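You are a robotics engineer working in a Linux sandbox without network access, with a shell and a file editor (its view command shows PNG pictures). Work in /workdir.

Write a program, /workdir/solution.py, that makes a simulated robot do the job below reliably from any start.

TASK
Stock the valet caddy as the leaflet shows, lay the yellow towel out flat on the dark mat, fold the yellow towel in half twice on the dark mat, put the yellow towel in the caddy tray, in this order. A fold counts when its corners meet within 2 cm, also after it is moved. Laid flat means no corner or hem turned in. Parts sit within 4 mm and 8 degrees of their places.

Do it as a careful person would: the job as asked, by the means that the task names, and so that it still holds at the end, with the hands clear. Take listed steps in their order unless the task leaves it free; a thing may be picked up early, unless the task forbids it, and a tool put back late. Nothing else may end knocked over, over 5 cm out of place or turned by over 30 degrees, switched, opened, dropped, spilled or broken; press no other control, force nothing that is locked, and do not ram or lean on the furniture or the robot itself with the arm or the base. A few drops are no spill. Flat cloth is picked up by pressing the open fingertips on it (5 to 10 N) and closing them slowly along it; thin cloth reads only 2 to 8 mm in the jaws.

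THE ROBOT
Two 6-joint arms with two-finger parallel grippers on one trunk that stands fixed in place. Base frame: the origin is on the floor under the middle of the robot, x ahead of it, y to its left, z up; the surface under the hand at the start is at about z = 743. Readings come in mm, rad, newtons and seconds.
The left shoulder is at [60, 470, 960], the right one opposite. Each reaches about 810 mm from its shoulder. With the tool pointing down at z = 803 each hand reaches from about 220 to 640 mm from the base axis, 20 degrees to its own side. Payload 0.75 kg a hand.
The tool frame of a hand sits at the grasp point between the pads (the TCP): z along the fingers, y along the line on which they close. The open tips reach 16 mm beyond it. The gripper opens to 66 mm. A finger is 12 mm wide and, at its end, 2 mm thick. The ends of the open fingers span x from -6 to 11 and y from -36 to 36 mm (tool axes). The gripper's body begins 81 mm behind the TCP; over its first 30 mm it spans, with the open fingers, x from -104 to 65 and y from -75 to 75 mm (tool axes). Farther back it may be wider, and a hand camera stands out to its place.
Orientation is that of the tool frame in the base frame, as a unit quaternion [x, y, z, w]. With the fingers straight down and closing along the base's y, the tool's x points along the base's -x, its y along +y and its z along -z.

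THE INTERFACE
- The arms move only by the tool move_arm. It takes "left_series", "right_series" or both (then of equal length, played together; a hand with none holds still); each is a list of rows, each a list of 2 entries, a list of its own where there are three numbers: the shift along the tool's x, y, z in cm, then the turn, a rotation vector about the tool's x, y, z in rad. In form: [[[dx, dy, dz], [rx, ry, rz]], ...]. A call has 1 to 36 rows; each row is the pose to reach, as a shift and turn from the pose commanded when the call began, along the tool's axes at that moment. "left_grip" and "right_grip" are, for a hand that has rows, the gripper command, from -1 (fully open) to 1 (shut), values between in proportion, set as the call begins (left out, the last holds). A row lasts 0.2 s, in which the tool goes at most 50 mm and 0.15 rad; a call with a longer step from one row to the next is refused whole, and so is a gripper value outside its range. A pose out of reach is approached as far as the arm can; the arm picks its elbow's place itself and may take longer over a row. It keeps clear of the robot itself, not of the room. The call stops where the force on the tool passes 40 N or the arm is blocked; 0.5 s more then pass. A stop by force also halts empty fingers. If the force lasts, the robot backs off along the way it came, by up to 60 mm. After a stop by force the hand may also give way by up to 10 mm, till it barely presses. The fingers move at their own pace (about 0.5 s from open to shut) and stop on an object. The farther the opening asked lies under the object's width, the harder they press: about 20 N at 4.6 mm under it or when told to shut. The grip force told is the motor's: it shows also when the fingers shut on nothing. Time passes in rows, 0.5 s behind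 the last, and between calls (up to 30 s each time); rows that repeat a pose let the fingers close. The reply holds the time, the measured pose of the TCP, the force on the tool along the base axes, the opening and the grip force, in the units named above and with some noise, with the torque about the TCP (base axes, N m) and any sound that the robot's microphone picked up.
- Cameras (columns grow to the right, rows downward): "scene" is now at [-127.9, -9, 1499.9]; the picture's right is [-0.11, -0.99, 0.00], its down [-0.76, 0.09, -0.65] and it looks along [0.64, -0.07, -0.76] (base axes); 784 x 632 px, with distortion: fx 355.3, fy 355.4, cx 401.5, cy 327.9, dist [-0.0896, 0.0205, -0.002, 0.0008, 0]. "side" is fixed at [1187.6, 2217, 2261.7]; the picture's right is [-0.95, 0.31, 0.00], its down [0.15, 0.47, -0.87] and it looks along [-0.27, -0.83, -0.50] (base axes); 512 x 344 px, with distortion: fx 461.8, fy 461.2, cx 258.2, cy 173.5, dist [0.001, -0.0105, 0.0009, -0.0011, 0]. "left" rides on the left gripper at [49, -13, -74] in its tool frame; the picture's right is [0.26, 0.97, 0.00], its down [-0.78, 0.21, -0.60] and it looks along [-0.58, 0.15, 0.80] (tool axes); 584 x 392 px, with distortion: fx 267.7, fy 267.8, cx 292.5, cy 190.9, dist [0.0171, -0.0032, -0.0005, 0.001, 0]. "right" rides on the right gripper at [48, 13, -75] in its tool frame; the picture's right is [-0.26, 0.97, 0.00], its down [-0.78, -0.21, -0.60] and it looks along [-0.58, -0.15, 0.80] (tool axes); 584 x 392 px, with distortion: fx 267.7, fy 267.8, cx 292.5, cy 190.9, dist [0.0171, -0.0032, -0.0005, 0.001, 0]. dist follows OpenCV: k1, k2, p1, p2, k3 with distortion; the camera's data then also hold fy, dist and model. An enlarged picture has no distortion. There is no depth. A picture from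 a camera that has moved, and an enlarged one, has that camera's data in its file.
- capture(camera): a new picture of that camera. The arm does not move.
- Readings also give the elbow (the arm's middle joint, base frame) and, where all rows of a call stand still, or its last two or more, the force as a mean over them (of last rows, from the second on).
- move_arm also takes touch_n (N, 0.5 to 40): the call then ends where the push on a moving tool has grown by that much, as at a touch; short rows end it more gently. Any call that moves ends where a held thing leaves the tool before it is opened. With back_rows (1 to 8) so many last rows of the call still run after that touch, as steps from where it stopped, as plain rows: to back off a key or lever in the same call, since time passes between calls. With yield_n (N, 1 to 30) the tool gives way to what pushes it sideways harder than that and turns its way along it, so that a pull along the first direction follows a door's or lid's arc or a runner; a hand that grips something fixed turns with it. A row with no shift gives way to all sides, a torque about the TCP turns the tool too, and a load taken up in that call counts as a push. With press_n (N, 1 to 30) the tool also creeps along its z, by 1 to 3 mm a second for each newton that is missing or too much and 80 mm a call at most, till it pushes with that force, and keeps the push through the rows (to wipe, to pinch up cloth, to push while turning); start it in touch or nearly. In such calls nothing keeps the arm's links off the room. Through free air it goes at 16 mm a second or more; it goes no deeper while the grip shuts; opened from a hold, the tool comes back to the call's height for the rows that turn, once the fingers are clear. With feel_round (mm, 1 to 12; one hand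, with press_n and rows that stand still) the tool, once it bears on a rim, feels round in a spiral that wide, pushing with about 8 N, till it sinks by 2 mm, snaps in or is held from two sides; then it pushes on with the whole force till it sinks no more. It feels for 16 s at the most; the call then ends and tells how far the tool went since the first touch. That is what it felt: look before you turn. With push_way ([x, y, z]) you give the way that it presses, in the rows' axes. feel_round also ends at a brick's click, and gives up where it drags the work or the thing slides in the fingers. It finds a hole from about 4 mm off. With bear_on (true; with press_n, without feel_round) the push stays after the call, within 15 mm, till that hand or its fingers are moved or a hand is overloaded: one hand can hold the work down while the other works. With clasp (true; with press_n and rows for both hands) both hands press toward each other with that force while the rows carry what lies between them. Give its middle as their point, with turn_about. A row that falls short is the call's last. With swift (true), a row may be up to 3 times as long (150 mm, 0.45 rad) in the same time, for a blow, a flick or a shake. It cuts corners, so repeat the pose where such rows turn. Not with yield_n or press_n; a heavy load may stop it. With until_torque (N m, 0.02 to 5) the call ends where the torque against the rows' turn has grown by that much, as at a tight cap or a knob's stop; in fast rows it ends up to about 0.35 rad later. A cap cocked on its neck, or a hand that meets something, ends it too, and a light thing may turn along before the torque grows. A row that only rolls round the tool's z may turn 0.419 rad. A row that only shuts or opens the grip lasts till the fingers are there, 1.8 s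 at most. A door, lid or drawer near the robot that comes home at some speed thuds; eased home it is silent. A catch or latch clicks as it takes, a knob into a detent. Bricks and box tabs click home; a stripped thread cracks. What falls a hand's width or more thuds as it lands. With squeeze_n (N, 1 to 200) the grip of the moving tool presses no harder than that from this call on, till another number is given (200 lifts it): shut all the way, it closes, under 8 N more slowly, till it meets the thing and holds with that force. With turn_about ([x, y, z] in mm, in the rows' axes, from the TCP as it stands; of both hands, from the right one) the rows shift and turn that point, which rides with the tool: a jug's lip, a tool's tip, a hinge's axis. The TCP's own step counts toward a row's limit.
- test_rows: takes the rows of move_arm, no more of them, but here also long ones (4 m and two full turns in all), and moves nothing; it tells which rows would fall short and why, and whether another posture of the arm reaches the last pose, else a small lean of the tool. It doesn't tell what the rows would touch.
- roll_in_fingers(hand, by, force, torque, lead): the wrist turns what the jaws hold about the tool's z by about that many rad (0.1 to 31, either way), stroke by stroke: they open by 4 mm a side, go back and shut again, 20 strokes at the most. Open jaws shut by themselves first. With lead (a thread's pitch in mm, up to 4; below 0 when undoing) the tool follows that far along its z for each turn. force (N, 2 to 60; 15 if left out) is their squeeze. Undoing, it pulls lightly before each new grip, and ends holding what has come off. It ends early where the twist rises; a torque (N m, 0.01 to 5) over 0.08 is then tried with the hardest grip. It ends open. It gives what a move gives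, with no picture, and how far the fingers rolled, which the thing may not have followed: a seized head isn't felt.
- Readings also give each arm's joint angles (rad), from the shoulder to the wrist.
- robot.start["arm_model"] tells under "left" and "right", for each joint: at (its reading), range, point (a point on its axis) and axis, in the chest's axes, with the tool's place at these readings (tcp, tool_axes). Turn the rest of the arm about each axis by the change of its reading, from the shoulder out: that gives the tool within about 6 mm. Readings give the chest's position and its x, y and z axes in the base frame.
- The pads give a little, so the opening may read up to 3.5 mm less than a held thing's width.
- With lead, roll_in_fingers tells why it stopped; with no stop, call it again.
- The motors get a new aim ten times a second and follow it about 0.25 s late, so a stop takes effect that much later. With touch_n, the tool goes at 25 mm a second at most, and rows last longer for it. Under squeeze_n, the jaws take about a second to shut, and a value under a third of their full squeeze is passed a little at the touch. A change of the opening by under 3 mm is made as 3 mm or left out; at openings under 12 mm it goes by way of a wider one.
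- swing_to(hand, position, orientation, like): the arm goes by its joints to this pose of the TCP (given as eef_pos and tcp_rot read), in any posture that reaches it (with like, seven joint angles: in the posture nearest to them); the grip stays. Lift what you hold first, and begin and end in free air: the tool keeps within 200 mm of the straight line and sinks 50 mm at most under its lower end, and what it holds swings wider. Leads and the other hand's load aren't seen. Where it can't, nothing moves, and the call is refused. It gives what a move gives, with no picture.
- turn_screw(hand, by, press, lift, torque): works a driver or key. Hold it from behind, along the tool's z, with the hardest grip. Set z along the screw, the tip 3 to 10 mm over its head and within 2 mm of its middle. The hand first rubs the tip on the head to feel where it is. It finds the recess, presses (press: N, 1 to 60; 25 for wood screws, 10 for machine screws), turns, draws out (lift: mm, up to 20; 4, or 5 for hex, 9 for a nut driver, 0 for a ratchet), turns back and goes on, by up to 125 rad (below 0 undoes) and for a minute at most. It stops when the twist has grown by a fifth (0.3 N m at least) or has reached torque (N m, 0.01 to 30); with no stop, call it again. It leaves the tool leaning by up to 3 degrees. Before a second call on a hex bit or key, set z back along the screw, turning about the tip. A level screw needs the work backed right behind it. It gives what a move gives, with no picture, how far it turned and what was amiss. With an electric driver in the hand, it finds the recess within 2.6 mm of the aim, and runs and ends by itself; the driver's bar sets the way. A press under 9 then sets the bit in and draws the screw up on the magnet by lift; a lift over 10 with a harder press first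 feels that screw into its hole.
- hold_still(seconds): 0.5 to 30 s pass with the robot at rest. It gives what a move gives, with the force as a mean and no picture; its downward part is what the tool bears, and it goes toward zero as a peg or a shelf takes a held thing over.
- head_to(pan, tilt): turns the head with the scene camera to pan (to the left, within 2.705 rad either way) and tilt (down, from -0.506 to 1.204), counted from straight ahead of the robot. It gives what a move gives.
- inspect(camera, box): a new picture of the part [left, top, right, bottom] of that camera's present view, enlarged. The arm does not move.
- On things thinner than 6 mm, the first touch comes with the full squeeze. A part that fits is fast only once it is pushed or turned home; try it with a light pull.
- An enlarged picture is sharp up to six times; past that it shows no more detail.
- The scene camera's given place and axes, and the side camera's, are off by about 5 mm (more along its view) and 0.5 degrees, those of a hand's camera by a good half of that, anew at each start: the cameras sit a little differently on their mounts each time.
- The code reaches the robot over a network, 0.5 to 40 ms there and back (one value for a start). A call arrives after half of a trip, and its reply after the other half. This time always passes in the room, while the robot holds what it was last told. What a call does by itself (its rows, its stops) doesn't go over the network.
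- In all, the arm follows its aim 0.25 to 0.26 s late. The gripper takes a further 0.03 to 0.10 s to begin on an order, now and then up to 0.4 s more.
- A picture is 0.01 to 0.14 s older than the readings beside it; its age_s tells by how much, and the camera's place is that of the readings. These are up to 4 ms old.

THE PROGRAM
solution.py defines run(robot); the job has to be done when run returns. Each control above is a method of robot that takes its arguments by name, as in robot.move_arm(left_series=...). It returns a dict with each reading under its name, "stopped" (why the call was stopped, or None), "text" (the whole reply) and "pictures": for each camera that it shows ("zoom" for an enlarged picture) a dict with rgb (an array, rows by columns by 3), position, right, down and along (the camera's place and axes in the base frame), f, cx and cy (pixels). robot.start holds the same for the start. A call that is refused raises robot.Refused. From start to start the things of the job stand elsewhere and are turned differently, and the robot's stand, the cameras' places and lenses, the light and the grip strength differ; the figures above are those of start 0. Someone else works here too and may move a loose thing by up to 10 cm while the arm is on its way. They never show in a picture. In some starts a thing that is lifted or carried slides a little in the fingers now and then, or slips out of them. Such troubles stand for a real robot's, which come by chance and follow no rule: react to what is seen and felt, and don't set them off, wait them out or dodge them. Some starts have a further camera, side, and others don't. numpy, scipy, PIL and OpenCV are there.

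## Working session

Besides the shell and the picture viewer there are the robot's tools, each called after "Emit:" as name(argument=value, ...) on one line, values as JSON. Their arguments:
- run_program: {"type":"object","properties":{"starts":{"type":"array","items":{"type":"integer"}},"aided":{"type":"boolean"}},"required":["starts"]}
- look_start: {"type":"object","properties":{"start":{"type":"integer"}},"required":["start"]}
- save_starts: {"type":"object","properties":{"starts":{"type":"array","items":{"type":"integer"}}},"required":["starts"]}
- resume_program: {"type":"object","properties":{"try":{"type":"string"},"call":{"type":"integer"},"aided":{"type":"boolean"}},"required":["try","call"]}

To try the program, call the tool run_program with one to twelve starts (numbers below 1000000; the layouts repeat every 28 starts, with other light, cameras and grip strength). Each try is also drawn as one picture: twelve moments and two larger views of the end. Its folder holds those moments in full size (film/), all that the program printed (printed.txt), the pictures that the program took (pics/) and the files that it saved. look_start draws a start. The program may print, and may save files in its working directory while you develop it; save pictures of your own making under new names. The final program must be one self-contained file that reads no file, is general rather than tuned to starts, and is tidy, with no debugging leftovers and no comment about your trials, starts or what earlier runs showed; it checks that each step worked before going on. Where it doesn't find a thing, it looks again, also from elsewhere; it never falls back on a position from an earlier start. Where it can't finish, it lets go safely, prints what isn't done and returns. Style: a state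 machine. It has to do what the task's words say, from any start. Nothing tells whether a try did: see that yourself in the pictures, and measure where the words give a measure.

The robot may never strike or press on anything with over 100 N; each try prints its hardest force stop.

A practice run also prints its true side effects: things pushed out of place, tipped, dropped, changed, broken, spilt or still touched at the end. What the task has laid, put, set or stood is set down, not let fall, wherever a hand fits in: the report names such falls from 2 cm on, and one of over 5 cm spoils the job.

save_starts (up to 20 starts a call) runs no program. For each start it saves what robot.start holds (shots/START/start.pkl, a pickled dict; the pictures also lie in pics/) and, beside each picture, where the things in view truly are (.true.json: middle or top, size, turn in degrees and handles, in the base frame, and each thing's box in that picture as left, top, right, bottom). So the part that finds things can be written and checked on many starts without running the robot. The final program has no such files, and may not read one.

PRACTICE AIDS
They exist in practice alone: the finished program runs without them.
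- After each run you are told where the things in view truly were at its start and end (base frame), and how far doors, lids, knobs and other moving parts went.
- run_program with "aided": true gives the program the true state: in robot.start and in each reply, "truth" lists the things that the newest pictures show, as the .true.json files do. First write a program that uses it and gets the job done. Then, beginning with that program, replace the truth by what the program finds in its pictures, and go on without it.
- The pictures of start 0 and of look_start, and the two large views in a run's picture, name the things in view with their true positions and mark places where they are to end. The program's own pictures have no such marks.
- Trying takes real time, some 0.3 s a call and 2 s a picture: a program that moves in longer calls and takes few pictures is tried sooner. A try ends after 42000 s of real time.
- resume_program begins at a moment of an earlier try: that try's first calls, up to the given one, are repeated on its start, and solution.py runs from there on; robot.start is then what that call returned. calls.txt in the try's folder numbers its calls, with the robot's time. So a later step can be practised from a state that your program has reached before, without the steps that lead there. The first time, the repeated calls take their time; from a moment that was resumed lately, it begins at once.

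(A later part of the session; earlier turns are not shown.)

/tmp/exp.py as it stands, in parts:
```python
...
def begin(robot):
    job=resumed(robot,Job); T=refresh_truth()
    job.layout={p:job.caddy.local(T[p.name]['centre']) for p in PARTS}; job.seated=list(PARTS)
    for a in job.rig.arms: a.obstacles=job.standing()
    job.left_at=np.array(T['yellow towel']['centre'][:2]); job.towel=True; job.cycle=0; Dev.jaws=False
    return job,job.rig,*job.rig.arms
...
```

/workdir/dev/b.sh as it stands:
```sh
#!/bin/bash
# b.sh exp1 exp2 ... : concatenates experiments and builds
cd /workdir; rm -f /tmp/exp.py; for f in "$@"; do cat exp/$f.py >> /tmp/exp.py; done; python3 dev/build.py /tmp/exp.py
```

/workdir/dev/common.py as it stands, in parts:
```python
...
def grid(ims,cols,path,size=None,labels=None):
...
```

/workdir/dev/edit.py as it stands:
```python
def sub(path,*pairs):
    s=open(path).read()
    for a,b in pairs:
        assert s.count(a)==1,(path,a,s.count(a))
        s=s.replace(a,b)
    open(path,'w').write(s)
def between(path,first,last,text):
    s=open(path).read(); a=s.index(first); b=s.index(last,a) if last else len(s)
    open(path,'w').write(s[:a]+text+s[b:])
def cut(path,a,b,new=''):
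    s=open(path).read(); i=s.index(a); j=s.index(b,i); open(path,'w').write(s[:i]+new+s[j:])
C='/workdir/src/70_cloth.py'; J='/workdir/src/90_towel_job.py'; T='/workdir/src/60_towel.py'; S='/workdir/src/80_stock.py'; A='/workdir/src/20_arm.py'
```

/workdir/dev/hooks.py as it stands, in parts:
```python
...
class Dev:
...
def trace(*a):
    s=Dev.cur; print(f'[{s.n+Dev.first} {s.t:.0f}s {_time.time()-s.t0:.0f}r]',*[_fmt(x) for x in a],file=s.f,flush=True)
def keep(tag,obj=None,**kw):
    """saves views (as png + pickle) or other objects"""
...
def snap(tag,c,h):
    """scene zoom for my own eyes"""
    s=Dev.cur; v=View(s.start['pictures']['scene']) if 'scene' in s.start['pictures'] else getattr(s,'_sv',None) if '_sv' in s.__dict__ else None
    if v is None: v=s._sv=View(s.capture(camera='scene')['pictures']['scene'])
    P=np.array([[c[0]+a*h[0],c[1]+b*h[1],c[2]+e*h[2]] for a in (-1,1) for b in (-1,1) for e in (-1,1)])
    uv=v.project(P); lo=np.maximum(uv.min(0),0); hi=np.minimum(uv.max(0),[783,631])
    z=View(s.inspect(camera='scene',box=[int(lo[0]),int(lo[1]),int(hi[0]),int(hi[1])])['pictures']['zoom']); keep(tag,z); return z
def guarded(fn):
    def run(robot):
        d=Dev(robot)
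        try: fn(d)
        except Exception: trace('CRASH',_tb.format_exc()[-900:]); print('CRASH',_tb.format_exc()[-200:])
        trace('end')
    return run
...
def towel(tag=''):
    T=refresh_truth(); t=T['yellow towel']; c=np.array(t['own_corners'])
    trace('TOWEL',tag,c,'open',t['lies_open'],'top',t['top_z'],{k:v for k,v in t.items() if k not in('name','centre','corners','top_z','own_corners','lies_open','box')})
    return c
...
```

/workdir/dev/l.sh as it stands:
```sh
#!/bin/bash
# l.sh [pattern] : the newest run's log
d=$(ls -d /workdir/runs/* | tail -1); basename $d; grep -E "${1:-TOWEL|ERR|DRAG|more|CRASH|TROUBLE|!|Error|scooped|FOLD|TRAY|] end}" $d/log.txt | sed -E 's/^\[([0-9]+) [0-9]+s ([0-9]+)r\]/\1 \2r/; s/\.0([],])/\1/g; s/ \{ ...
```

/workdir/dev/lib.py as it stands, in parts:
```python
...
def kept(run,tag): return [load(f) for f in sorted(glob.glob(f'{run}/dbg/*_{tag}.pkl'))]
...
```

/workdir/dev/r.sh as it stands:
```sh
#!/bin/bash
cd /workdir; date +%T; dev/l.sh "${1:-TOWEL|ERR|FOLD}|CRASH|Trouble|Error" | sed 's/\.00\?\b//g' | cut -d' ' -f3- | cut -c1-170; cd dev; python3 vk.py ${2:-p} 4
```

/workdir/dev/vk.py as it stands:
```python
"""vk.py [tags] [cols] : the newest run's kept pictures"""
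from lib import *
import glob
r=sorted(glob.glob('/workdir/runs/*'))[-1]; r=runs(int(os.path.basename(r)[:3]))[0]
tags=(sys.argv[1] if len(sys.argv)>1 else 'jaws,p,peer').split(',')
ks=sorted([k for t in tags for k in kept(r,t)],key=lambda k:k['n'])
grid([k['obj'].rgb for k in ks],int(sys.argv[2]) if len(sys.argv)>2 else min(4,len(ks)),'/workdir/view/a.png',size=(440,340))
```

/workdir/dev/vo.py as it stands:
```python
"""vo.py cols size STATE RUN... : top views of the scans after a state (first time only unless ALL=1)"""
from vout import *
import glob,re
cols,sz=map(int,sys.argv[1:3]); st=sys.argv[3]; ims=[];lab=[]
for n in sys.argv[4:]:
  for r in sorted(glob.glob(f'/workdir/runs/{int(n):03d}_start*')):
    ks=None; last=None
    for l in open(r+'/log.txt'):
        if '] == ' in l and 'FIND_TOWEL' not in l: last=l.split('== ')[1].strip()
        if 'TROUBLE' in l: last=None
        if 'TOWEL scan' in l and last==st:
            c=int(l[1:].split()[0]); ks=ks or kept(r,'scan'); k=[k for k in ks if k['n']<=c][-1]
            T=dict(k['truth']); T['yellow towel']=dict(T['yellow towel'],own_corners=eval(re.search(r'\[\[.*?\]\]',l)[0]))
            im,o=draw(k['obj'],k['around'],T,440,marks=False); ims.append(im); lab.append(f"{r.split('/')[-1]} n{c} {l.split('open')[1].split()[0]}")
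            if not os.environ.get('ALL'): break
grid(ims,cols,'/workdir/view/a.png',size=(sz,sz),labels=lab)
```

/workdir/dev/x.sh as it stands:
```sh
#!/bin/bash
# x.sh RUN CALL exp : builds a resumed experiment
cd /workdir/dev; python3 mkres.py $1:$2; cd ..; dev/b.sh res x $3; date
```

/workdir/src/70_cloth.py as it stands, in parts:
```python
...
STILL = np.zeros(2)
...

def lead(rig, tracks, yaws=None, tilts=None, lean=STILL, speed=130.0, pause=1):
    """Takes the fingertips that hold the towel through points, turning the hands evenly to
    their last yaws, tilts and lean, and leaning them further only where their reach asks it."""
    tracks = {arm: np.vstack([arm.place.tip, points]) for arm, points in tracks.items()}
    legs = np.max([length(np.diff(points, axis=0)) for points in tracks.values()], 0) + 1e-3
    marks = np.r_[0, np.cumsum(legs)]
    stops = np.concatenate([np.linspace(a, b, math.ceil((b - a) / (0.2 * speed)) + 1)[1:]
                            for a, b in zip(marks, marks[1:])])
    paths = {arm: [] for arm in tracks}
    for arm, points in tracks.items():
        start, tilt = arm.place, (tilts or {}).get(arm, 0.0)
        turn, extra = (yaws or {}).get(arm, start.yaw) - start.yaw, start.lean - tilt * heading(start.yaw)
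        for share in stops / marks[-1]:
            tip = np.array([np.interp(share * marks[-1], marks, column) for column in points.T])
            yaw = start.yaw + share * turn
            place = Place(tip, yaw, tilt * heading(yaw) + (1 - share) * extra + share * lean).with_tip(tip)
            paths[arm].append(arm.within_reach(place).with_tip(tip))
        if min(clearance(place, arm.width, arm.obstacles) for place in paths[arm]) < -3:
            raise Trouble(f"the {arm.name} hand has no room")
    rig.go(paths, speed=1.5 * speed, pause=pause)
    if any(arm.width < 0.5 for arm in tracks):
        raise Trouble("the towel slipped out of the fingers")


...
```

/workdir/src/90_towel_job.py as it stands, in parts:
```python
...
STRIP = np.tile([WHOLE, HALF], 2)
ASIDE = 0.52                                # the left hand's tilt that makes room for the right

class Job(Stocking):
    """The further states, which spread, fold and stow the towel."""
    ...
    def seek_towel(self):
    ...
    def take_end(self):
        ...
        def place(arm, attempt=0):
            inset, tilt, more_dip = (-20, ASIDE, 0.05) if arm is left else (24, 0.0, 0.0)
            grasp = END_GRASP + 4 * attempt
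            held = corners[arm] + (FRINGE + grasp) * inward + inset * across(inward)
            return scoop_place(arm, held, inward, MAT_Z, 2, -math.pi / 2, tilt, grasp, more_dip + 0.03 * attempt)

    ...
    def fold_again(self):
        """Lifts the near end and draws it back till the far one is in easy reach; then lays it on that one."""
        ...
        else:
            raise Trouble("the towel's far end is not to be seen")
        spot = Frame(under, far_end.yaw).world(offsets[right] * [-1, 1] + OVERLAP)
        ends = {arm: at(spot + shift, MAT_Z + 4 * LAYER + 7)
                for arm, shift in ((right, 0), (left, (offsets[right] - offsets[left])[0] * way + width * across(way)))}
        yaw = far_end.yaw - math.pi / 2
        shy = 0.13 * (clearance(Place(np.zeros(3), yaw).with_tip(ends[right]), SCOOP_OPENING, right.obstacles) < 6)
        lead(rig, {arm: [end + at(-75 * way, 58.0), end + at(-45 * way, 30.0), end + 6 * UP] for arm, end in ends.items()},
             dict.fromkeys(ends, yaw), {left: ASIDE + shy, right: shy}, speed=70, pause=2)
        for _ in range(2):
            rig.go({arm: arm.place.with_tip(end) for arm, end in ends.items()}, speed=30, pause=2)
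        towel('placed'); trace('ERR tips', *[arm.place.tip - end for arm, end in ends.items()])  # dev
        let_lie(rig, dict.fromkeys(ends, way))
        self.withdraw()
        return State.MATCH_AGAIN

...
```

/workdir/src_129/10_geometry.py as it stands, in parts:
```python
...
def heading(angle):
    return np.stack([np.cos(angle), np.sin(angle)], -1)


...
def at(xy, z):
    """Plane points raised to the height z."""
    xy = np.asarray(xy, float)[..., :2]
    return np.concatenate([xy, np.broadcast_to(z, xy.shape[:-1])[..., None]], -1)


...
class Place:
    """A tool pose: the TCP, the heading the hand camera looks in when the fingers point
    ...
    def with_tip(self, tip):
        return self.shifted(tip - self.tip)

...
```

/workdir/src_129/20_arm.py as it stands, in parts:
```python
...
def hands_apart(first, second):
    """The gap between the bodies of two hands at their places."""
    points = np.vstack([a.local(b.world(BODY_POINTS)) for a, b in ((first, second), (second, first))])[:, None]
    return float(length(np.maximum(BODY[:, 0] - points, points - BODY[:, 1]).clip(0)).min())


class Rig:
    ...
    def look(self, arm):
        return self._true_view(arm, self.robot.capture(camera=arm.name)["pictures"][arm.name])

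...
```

View /workdir/view/a.png

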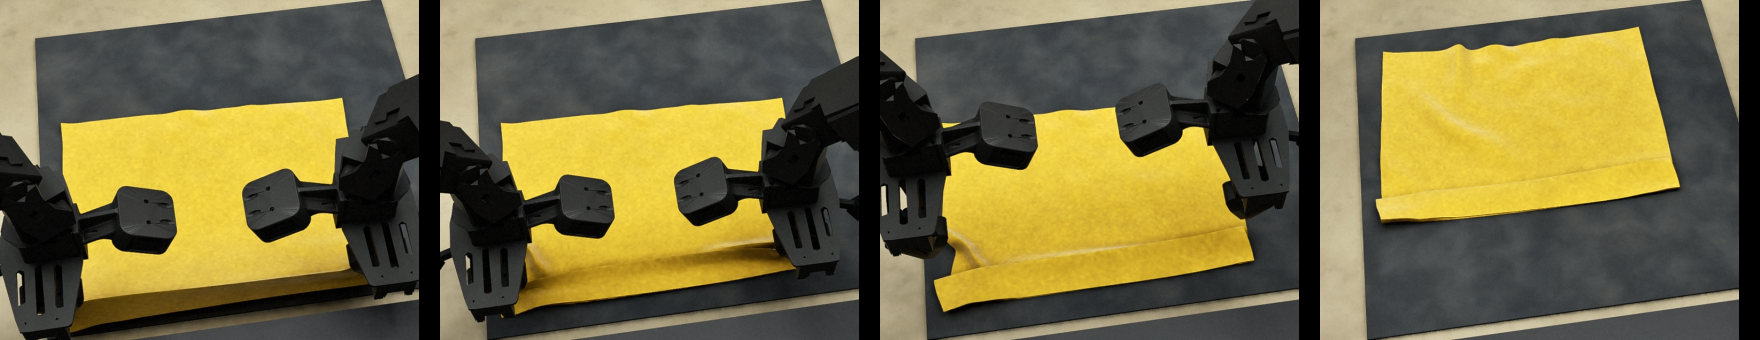

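```bash
cd /workdir; cat > dev/hg.py <<'E'
import sys,re,glob,numpy as np
for run in sys.argv[1:]:
  for d in sorted(glob.glob(f'/workdir/runs/{run}_start*')):
    st=[]; out=None
    for l in open(d+'/log.txt'):
        if '] == ' in l and 'FIND' not in l: st.append(l.split()[-1])
        m=re.search(r'TOWEL (\S+) (\[\[.*?\]\]) open (\S+)',l)
        if 'ERR end' in l and out:
            v=[np.array(eval(x)) for x in l.split()[5:8]]; y=(v[1][1]+v[2][1])/2; z=(v[1][2]+v[2][2])/2
            out+=' hung(fwd,drop) '+' '.join('%3d,%3d'%(p[1]-y,z-p[2]) for p in H)
        if not m: continue
        c=np.array(eval(m[2]))
        if m[1]=='before':
            e=c[:,:2]-c[:,:2].mean(0); order=[int((e@w).argmax()) for w in ([1,-1],[-1,-1],[1,1],[-1,1])]
            out='%s %-5s %s z '%(d[-12:].replace('_start',':'),st[-2][:5] if len(st)>1 else '',m[3])+' '.join('%2d'%(z-744) for z in c[order,2])
        if m[1]=='hung' and out: H=c[order]
        if m[1]=='turned' and out:
            L=c[order]; print(out,' -> far',np.round((L[1]-L[0])[[1,0,2]]*[-1,1,1]).astype(int),'near',np.round((L[3]-L[2])[[1,0,2]]*[-1,-1,1]).astype(int)); out=None
E
echo "order: far-lower far-upper near-lower near-upper"; python3 dev/hg.py 110 113 114 129
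```

```text
order: far-lower far-upper near-lower near-upperTraceback (most recent call last):
  File "/workdir/dev/hg.py", line 9, in <module>
    v=[np.array(eval(x)) for x in l.split()[5:8]]; y=(v[1][1]+v[2][1])/2; z=(v[1][2]+v[2][2])/2
                                                      ~^^^
IndexError: list index out of range
```

```bash
cd /workdir; python3 dev/hg.py 113 114 129
```

```text
Traceback (most recent call last):
  File "/workdir/dev/hg.py", line 9, in <module>
    v=[np.array(eval(x)) for x in l.split()[5:8]]; y=(v[1][1]+v[2][1])/2; z=(v[1][2]+v[2][2])/2
                                                      ~^^^
IndexError: list index out of range
```

```bash
cd /workdir; sed -i "s/if 'ERR end' in l and out:/if 'ERR end' in l and out and len(l.split())>7:/" dev/hg.py; python3 dev/hg.py 110 113 114 129
```

```text
110:265 SPREA 0.97 z  3  0  0  0  -> far [ 4  4 -2] near [23 -3 10]
110:271 OPEN_ 0.99 z 11  0  4  1  -> far [-30  -7  -8] near [ 7 -1 -4]
110:271 OPEN_ 0.98 z  0  6  0  2  -> far [11  6  0] near [ 1  0 -1]
113:285 TURN_ 0.98 z  6  0 12  0  -> far [ 6  6 -5] near [ -1  -9 -15]
113:287 OPEN_ 0.98 z  2  0  6  1  -> far [10  9 -1] near [-10  -8  -7]
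113:288 TURN_ 0.98 z 15  6  4  2  -> far [-12   6 -18] near [  5 -15  -3]
113:291 TURN_ 0.99 z  4  0 19  8  -> far [ 20 -10  -7] near [33 -5 -7]
113:291 TURN_ 0.97 z 10  3  0 10  -> far [13  6 -6] near [ 16 -16   5]
113:292 OPEN_ 1.00 z  2  0  3  0  -> far [13  6 -3] near [ 0 -7 -5]
113:292 TURN_ 1.00 z  0  0  5  7  -> far [ 1 -1 -1] near [ 2 -1 -8]
113:294 OPEN_ 0.98 z  0  1  0  3  -> far [ 13 -11  -9] near [ 7 -8 -1]
113:294 TURN_ 0.97 z 14  0  6  1  -> far [ -1  -1 -14] near [  2 -14   1]
113:298 OPEN_ 0.99 z  5  0  1  2  -> far [ 5  0 -4] near [ 15  -9 -12]
113:298 TURN_ 0.98 z 10  0  6 10  -> far [ 1 10 -6] near [  1 -13 -21]
113:298 TURN_ 0.98 z  8  0  3  1  -> far [30 -9  5] near [ -1 -10  -3]
113:300 TURN_ 0.98 z  2  0  0 -2  -> far [11  3 -1] near [ 26 -39   0]
113:302 TURN_ 0.98 z  3  8 13  1  -> far [  1  -1 -10] near [-8  1 -9]
113:303 TURN_ 0.98 z  0  2 10  0  -> far [3 8 0] near [-5 -8 -1]
114:309 OPEN_ 0.95 z  0  0  0 11 hung(fwd,drop) -19,112 -18,153  15,149 -14,146  -> far [-29 -11  10] near [  0 -14  -9]
114:312 OPEN_ 0.95 z  3  0 14  4 hung(fwd,drop)  25,139 -14,143  14,122 -21,143  -> far [8 9 0] near [ -4  19 -22]
114:312 OPEN_ 0.88 z  0 12  0  0 hung(fwd,drop)  -4,139 -19,136   3,131  35,143  -> far [  7 -11 -15] near [-8 45 -1]
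114:318 OPEN_ 0.95 z  9  0  1  0 hung(fwd,drop)   0,135  -9,128  33,147   0,141  -> far [ 26 -18  -3] near [ 12 -25   5]
114:332 OPEN_ 0.98 z  0  0  0  3 hung(fwd,drop) -13,150 -34,126  -2,118 -11,159  -> far [59  7  2] near [-35  -6   0]
129:336 TURN_ 0.99 z  0  0  0  0 hung(fwd,drop)  11,149  -6,152 -59,133 -67,131  -> far [ 10 -10   1] near [ 46 -31  15]
129:337 OPEN_ 1.00 z  1  0 10  1 hung(fwd,drop)  -4,142 -31,139 -17,147 -47,136  -> far [5 1 1] near [-2  3  6]
129:337 TURN_ 0.98 z  0  2  1  0 hung(fwd,drop)   2,120 -13,148  -4,138 -22,162  -> far [38  8 -5] near [ 75  34 -16]
129:339 SPREA 0.95 z 15  0 13  0 hung(fwd,drop)  31,126  -4,142  -8,152 -23,126  -> far [  8 -10   4] near [-22 -12   1]
129:342 OPEN_ 1.00 z  5  0  0  0 hung(fwd,drop)  -5,148 -17,147 -11,148 -19,136  -> far [6 1 1] near [-1  2  2]
129:345 SPREA 0.96 z 15  0 14  0 hung(fwd,drop)  34,133   0,136  -2,124 -48,122  -> far [17  8  0] near [ 5 -6  1]
129:345 OPEN_ 0.98 z 12  0 11  0 hung(fwd,drop)  13,129  -1,163   3,134 -19,136  -> far [66 -3  0] near [ 3 13  0]
129:346 TURN_ 0.97 z 11  0  9  0 hung(fwd,drop)   3,109 -18,142  -7,144 -39,140  -> far [ 38 -12   0] near [ 3 11  1]
129:349 OPEN_ 1.00 z  8  0  0  0 hung(fwd,drop)  13,141  -7,139  -7,141  -3,135  -> far [8 1 1] near [8 6 0]
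129:352 OPEN_ 0.98 z 10  0  2  0 hung(fwd,drop)  -1,135 -19,136 -44,133 -57,121  -> far [19 11  1] near [ 6 -4  2]
129:355 SPREA 0.98 z 12  0  9 16 hung(fwd,drop)  17,128   3,140 -13,150 -34,122  -> far [6 1 0] near [-21 -18  23]
129:358 SHIFT 0.97 z  1  0 13  6 hung(fwd,drop)  -5,147  -9,140  10,141 -11,141  -> far [ 1 -2  1] near [21 11 12]
129:361 SPREA 0.97 z  8  0  9  0 hung(fwd,drop)   4,141  -5,152  -6,137 -20,127  -> far [19 14  0] near [1 1 2]
```

```bash
cd /workdir/dev; ALL=1 python3 vo.py 7 260 TURN_BACK 129 113
```

```text
(no output)
```

View /workdir/view/a.png

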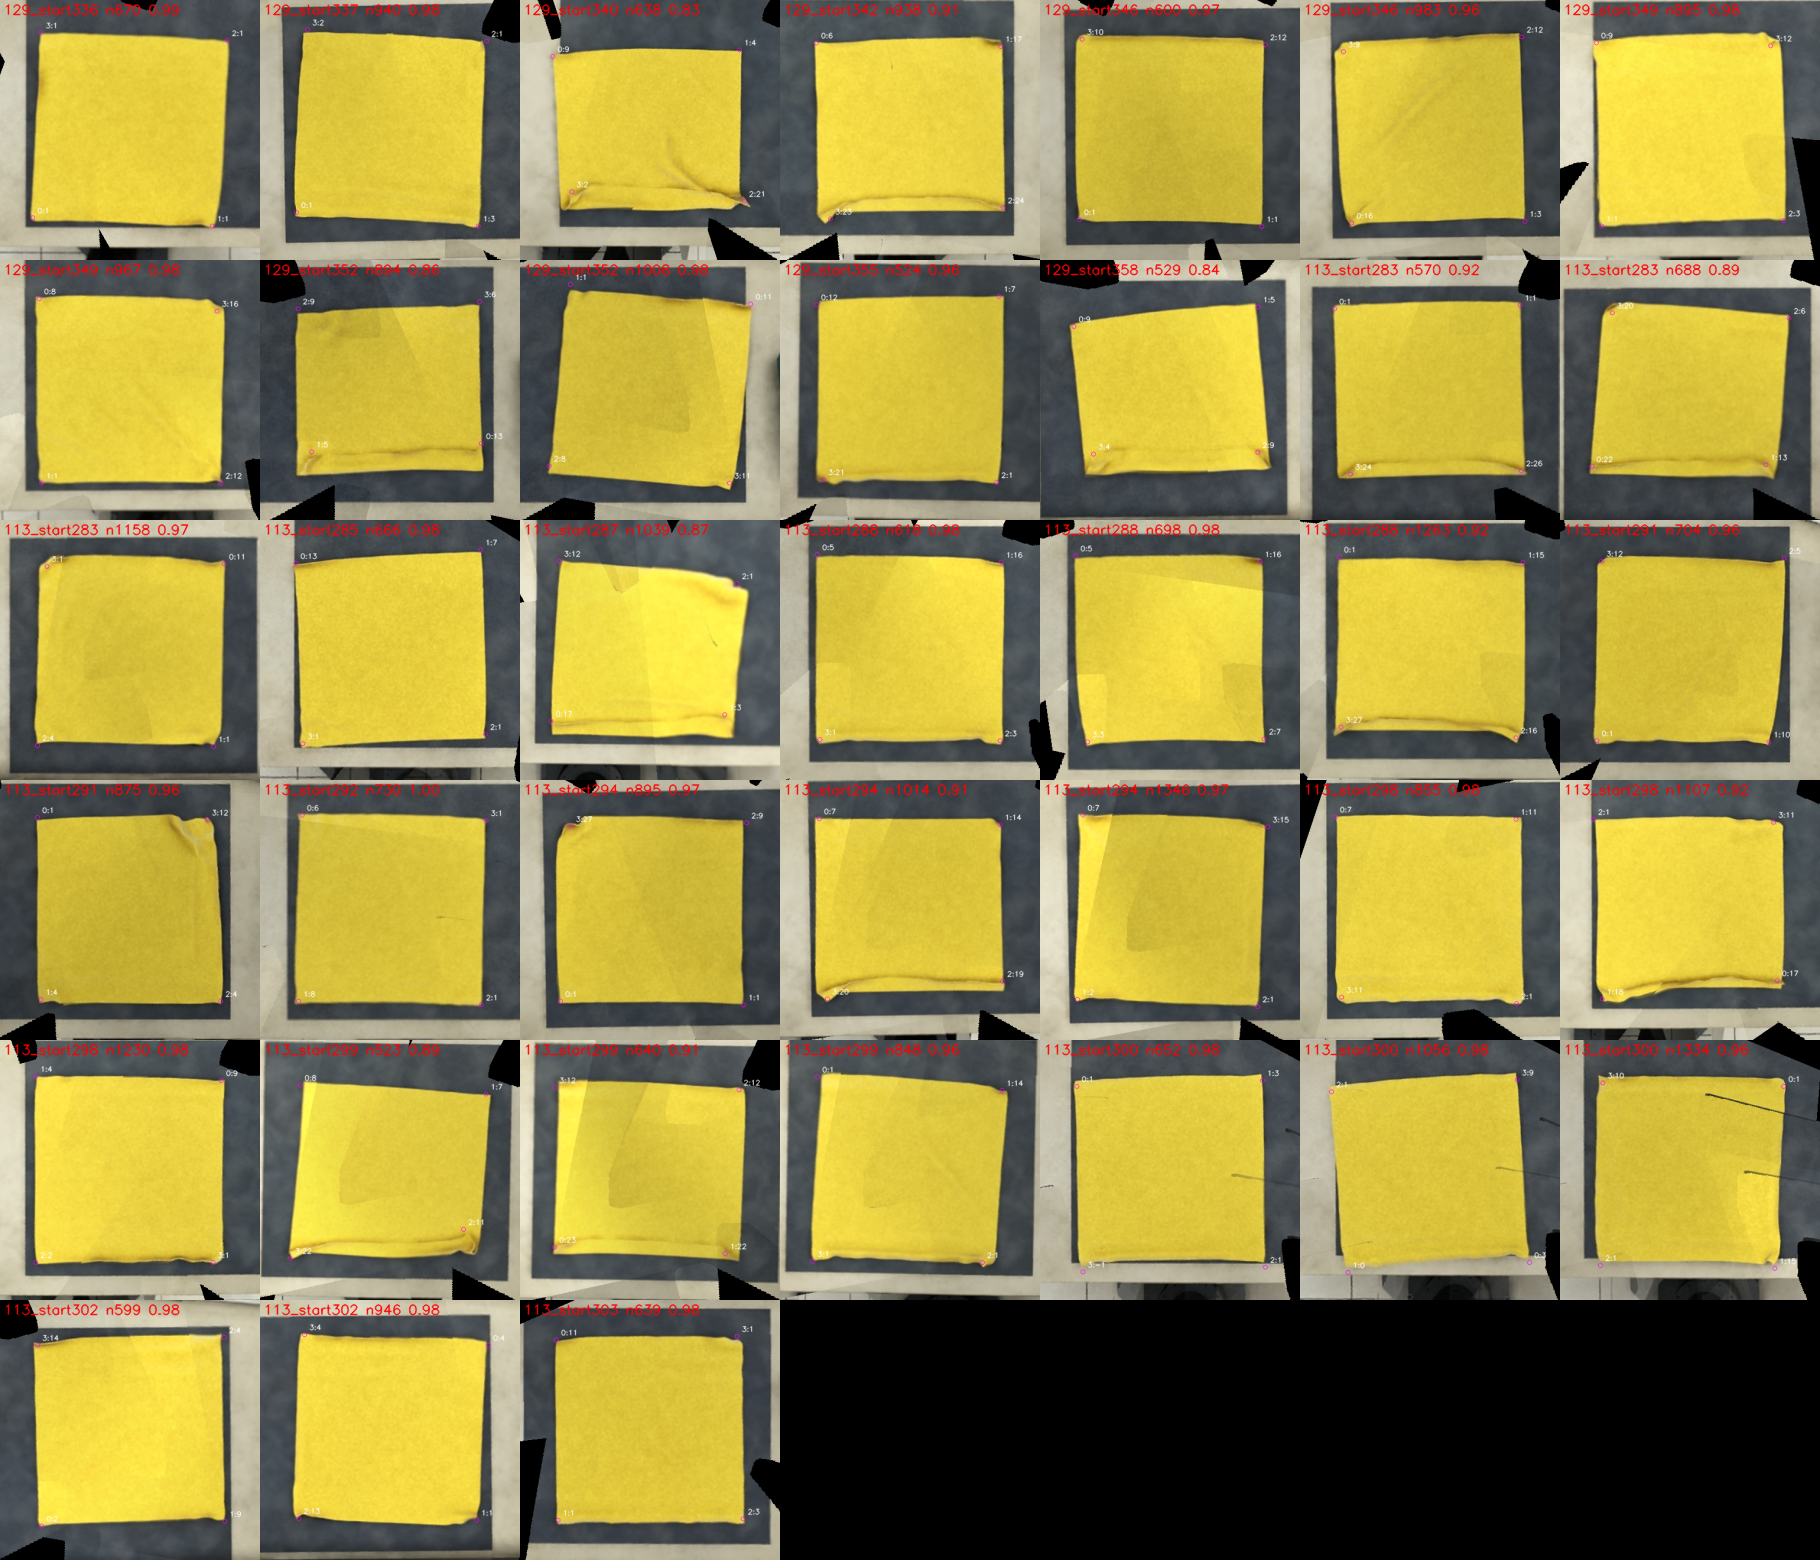

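```bash
cd /workdir; python3 - <<'E'
import sys; sys.path.insert(0,'dev')
from edit import *
sub(C,('tilts=None, lean=STILL, speed','tilts=None, leans=None, speed'),('their last yaws, tilts and lean,','their last yaws, tilts and leans,'),
 ('start, tilt = arm.place, (tilts or {}).get(arm, 0.0)','start, tilt, lean = arm.place, (tilts or {}).get(arm, 0.0), (leans or {}).get(arm, STILL)'))
sub(J,('ASIDE = 0.52 ','END_INSET, END_PITCH, END_TILT = 24.0, 0.6, 0.0\nASIDE = 0.52 '),('else (24, 0.0, 0.0)','else (END_INSET, END_TILT, 0.0)'),
 ('{left: ASIDE + shy, right: shy}, speed=70','{left: ASIDE + shy, right: shy + END_TILT}, {right: -END_PITCH * way}, speed=70'))
E
cd dev; cat > /tmp/h.py <<'E'
from lib import *
for d in (113,100,90,85):
    print(d,[(a,t,round(hands_apart(Place(np.zeros(3),-math.pi/2,a*heading(-math.pi/2)).with_tip(np.array([0,d,0.])),Place(np.zeros(3),-math.pi/2,t*heading(-math.pi/2)).with_tip(np.zeros(3))))) for a in (.52,.62,.72) for t in (0,-.15)])
E
cd ..; dev/b.sh full; cd dev; PYTHONPATH=. python3 /tmp/h.py
```

```text
Traceback (most recent call last):
  File "/tmp/h.py", line 1, in <module>
    from lib import *
  File "/workdir/dev/lib.py", line 3, in <module>
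    import numpy as np, cv2
ModuleNotFoundError: No module named 'cv2'
```

```bash
cd /workdir/dev; cp /tmp/h.py h_.py; python3 h_.py; rm h_.py
```

```text
113 [(0.52, 0, 42), (0.52, -0.15, 45), (0.62, 0, 53), (0.62, -0.15, 57), (0.72, 0, 63), (0.72, -0.15, 70)]
100 [(0.52, 0, 31), (0.52, -0.15, 37), (0.62, 0, 45), (0.62, -0.15, 48), (0.72, 0, 54), (0.72, -0.15, 60)]
90 [(0.52, 0, 25), (0.52, -0.15, 32), (0.62, 0, 37), (0.62, -0.15, 42), (0.72, 0, 48), (0.72, -0.15, 52)]
85 [(0.52, 0, 22), (0.52, -0.15, 30), (0.62, 0, 33), (0.62, -0.15, 39), (0.72, 0, 44), (0.72, -0.15, 49)]
```

```bash
cd /workdir; cat > exp/y2.py <<'E'
END_INSET,END_PITCH,END_TILT,ASIDE=52.,0.6,0.,0.62
Job.shot=lambda j: snap('p',at(j.left_at,760.),(110,110,20))
_ll=let_lie
def let_lie(rig,*a,**k):
    keep('p',rig.look(rig.right)); _ll(rig,*a,**k)
def main(robot):
    job,rig,L,R=begin(robot); Dev.before=np.array([[589.0,127.0,747.0],[577.0,-190.0,746.0],[274.0,-181.0,744.0],[273.0,135.0,744.0]]); trace('TOWEL before',Dev.before); job.layered=True
    job.seek_towel(); towel('turned')
    job.fold_again(); job.shot(); c=towel('rough')
    snap('p',c.mean(0),(40,40,10))
run=guarded(main)
E
dev/x.sh 126_start292 483 y2
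```

```text
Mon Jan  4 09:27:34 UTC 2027
```

Emit:
resume_program(try="126_start292", call=483, aided=true)

```text
start 292: the program ran to its end; ended at 846 s after 60 calls; force stops 0; side effects: none; picture: runs/133_start292/film.png
truly, at the start (base frame, mm): valet caddy middle [402.0, -473.0, 760.0], turned -39.0 degrees; glass cleaner bottle middle [254.0, 250.0, 800.0], turned -56.0 degrees; wax bottle middle [371.0, 210.0, 800.0], turned -97.0 degrees; wheel cleaner bottle middle [263.0, 426.0, 800.0], turned 154.0 degrees; touch-up paint stick middle [235.0, 361.0, 782.0], turned 161.0 degrees; lacquer stick middle [261.0, 180.0, 782.0], turned 65.0 degrees; door seal stick middle [488.0, 434.0, 782.0], turned -55.0 degrees; lock oil stick middle [323.0, 308.0, 782.0], turned 12.0 degrees; yellow towel middle [526.0, 283.0, 758.0], its own corners [[506.0, 312.0, 742.0], [609.0, 226.0, 760.0], [596.0, 243.0, 778.0], [374.0, 334.0, 741.0]], 30% lying open; dark mat top [435.0, -60.0, 743.0], turned -90.0 degrees; caddy tray top [365.0, -519.0, 744.0], turned -39.0 degrees
truly, at the end (base frame, mm): valet caddy middle [402.0, -473.0, 760.0], turned -39.0 degrees; glass cleaner bottle middle [428.0, -331.0, 808.0], turned -106.0 degrees; wax bottle middle [482.0, -374.0, 808.0], turned -178.0 degrees; wheel cleaner bottle middle [535.0, -415.0, 808.0], turned -157.0 degrees; touch-up paint stick middle [385.0, -372.0, 790.0], turned 136.0 degrees; lacquer stick middle [425.0, -403.0, 790.0], turned 57.0 degrees; door seal stick middle [465.0, -435.0, 790.0], turned -128.0 degrees; lock oil stick middle [505.0, -468.0, 790.0], turned -31.0 degrees; yellow towel middle [370.0, -112.0, 747.0], its own corners [[432.0, -182.0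, 763.0], [445.0, -187.0, 744.0], [446.0, -193.0, 745.0], [443.0, -187.0, 748.0]], 26% lying open; dark mat top [435.0, -60.0, 743.0], turned -90.0 degrees; caddy tray top [365.0, -519.0, 744.0], turned -39.0 degrees; valet leaflet middle [771.0, -256.0, 873.0], turned -99.0 degrees
```

```bash
cd /workdir; dev/r.sh "==|ERR|TOWEL (placed|held|pulled)" p; python3 dev/uv.py 133
```

```text
09:31:01
133_start292
ERR scooped right 9.50
ERR scooped right 10
ERR scooped right 2.80
ERR scooped left 2.50
TOWEL held [[297,-171,756],[592,-176,744],[594,-182,745],[307,-181,783]] open 0.45 top 784
ERR held [39.6,50.3] [32.6,-22.1] [2.50,2.80]
TOWEL pulled [[227,-173,918],[446,-187,744],[446,-192,745],[253,-175,942]] open 0.34 top 942
ERR lower [451.2,-186.7] [449.7,-189.5]
TOWEL placed [[403,-180,764],[445,-187,744],[446,-192,745],[433,-182,775]] open 0.26 top 779
ERR tips [-0.28,0.51,1.77] [0.52,0.74,-2.13]
292@486 turned (6,2,1)(2,7,17) 
   rough (-6,-1,-1)(-6,-3,3)(-11,-14,18)=25
```

View /workdir/view/a.png

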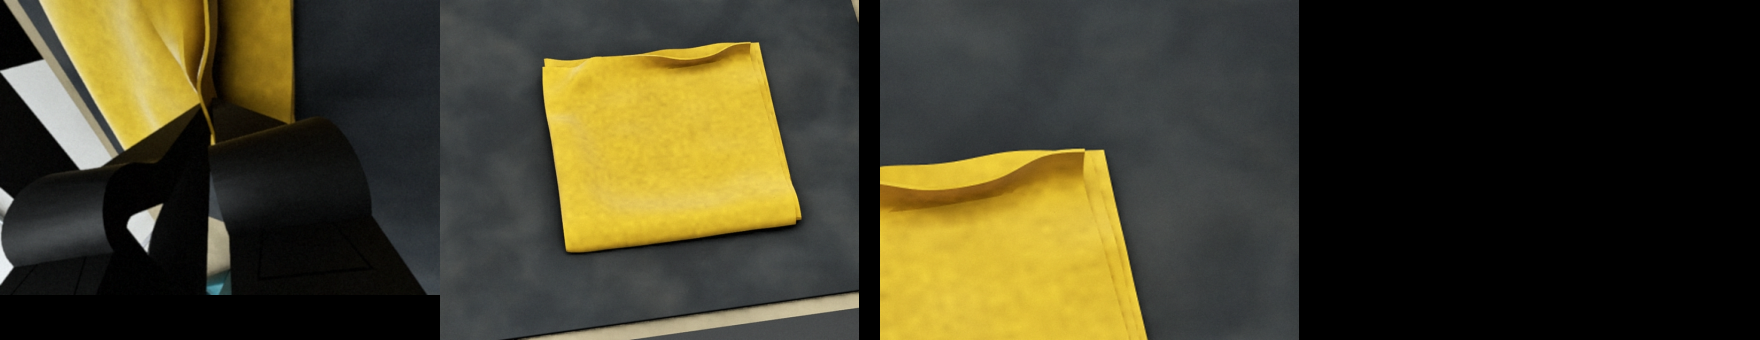

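```bash
cd /workdir/dev; cat > vd.py <<'E'
"""vd.py RUN tag cols : a kept picture of each start"""
from lib import *
import glob
ims=[];lab=[]
for r in sorted(glob.glob(f'/workdir/runs/{int(sys.argv[1]):03d}_start*')):
    for k in sorted([k for t in sys.argv[2].split(',') for k in kept(r,t)],key=lambda k:k['n']): ims.append(k['obj'].rgb); lab.append(r.split('start')[1]+' '+str(k['n']))
c=int(sys.argv[3]); grid(ims,c,'/workdir/view/a.png',size=(1500//c,1200//c),labels=lab)
E
python3 vd.py 129 done 3
```

```text
(no output)
```

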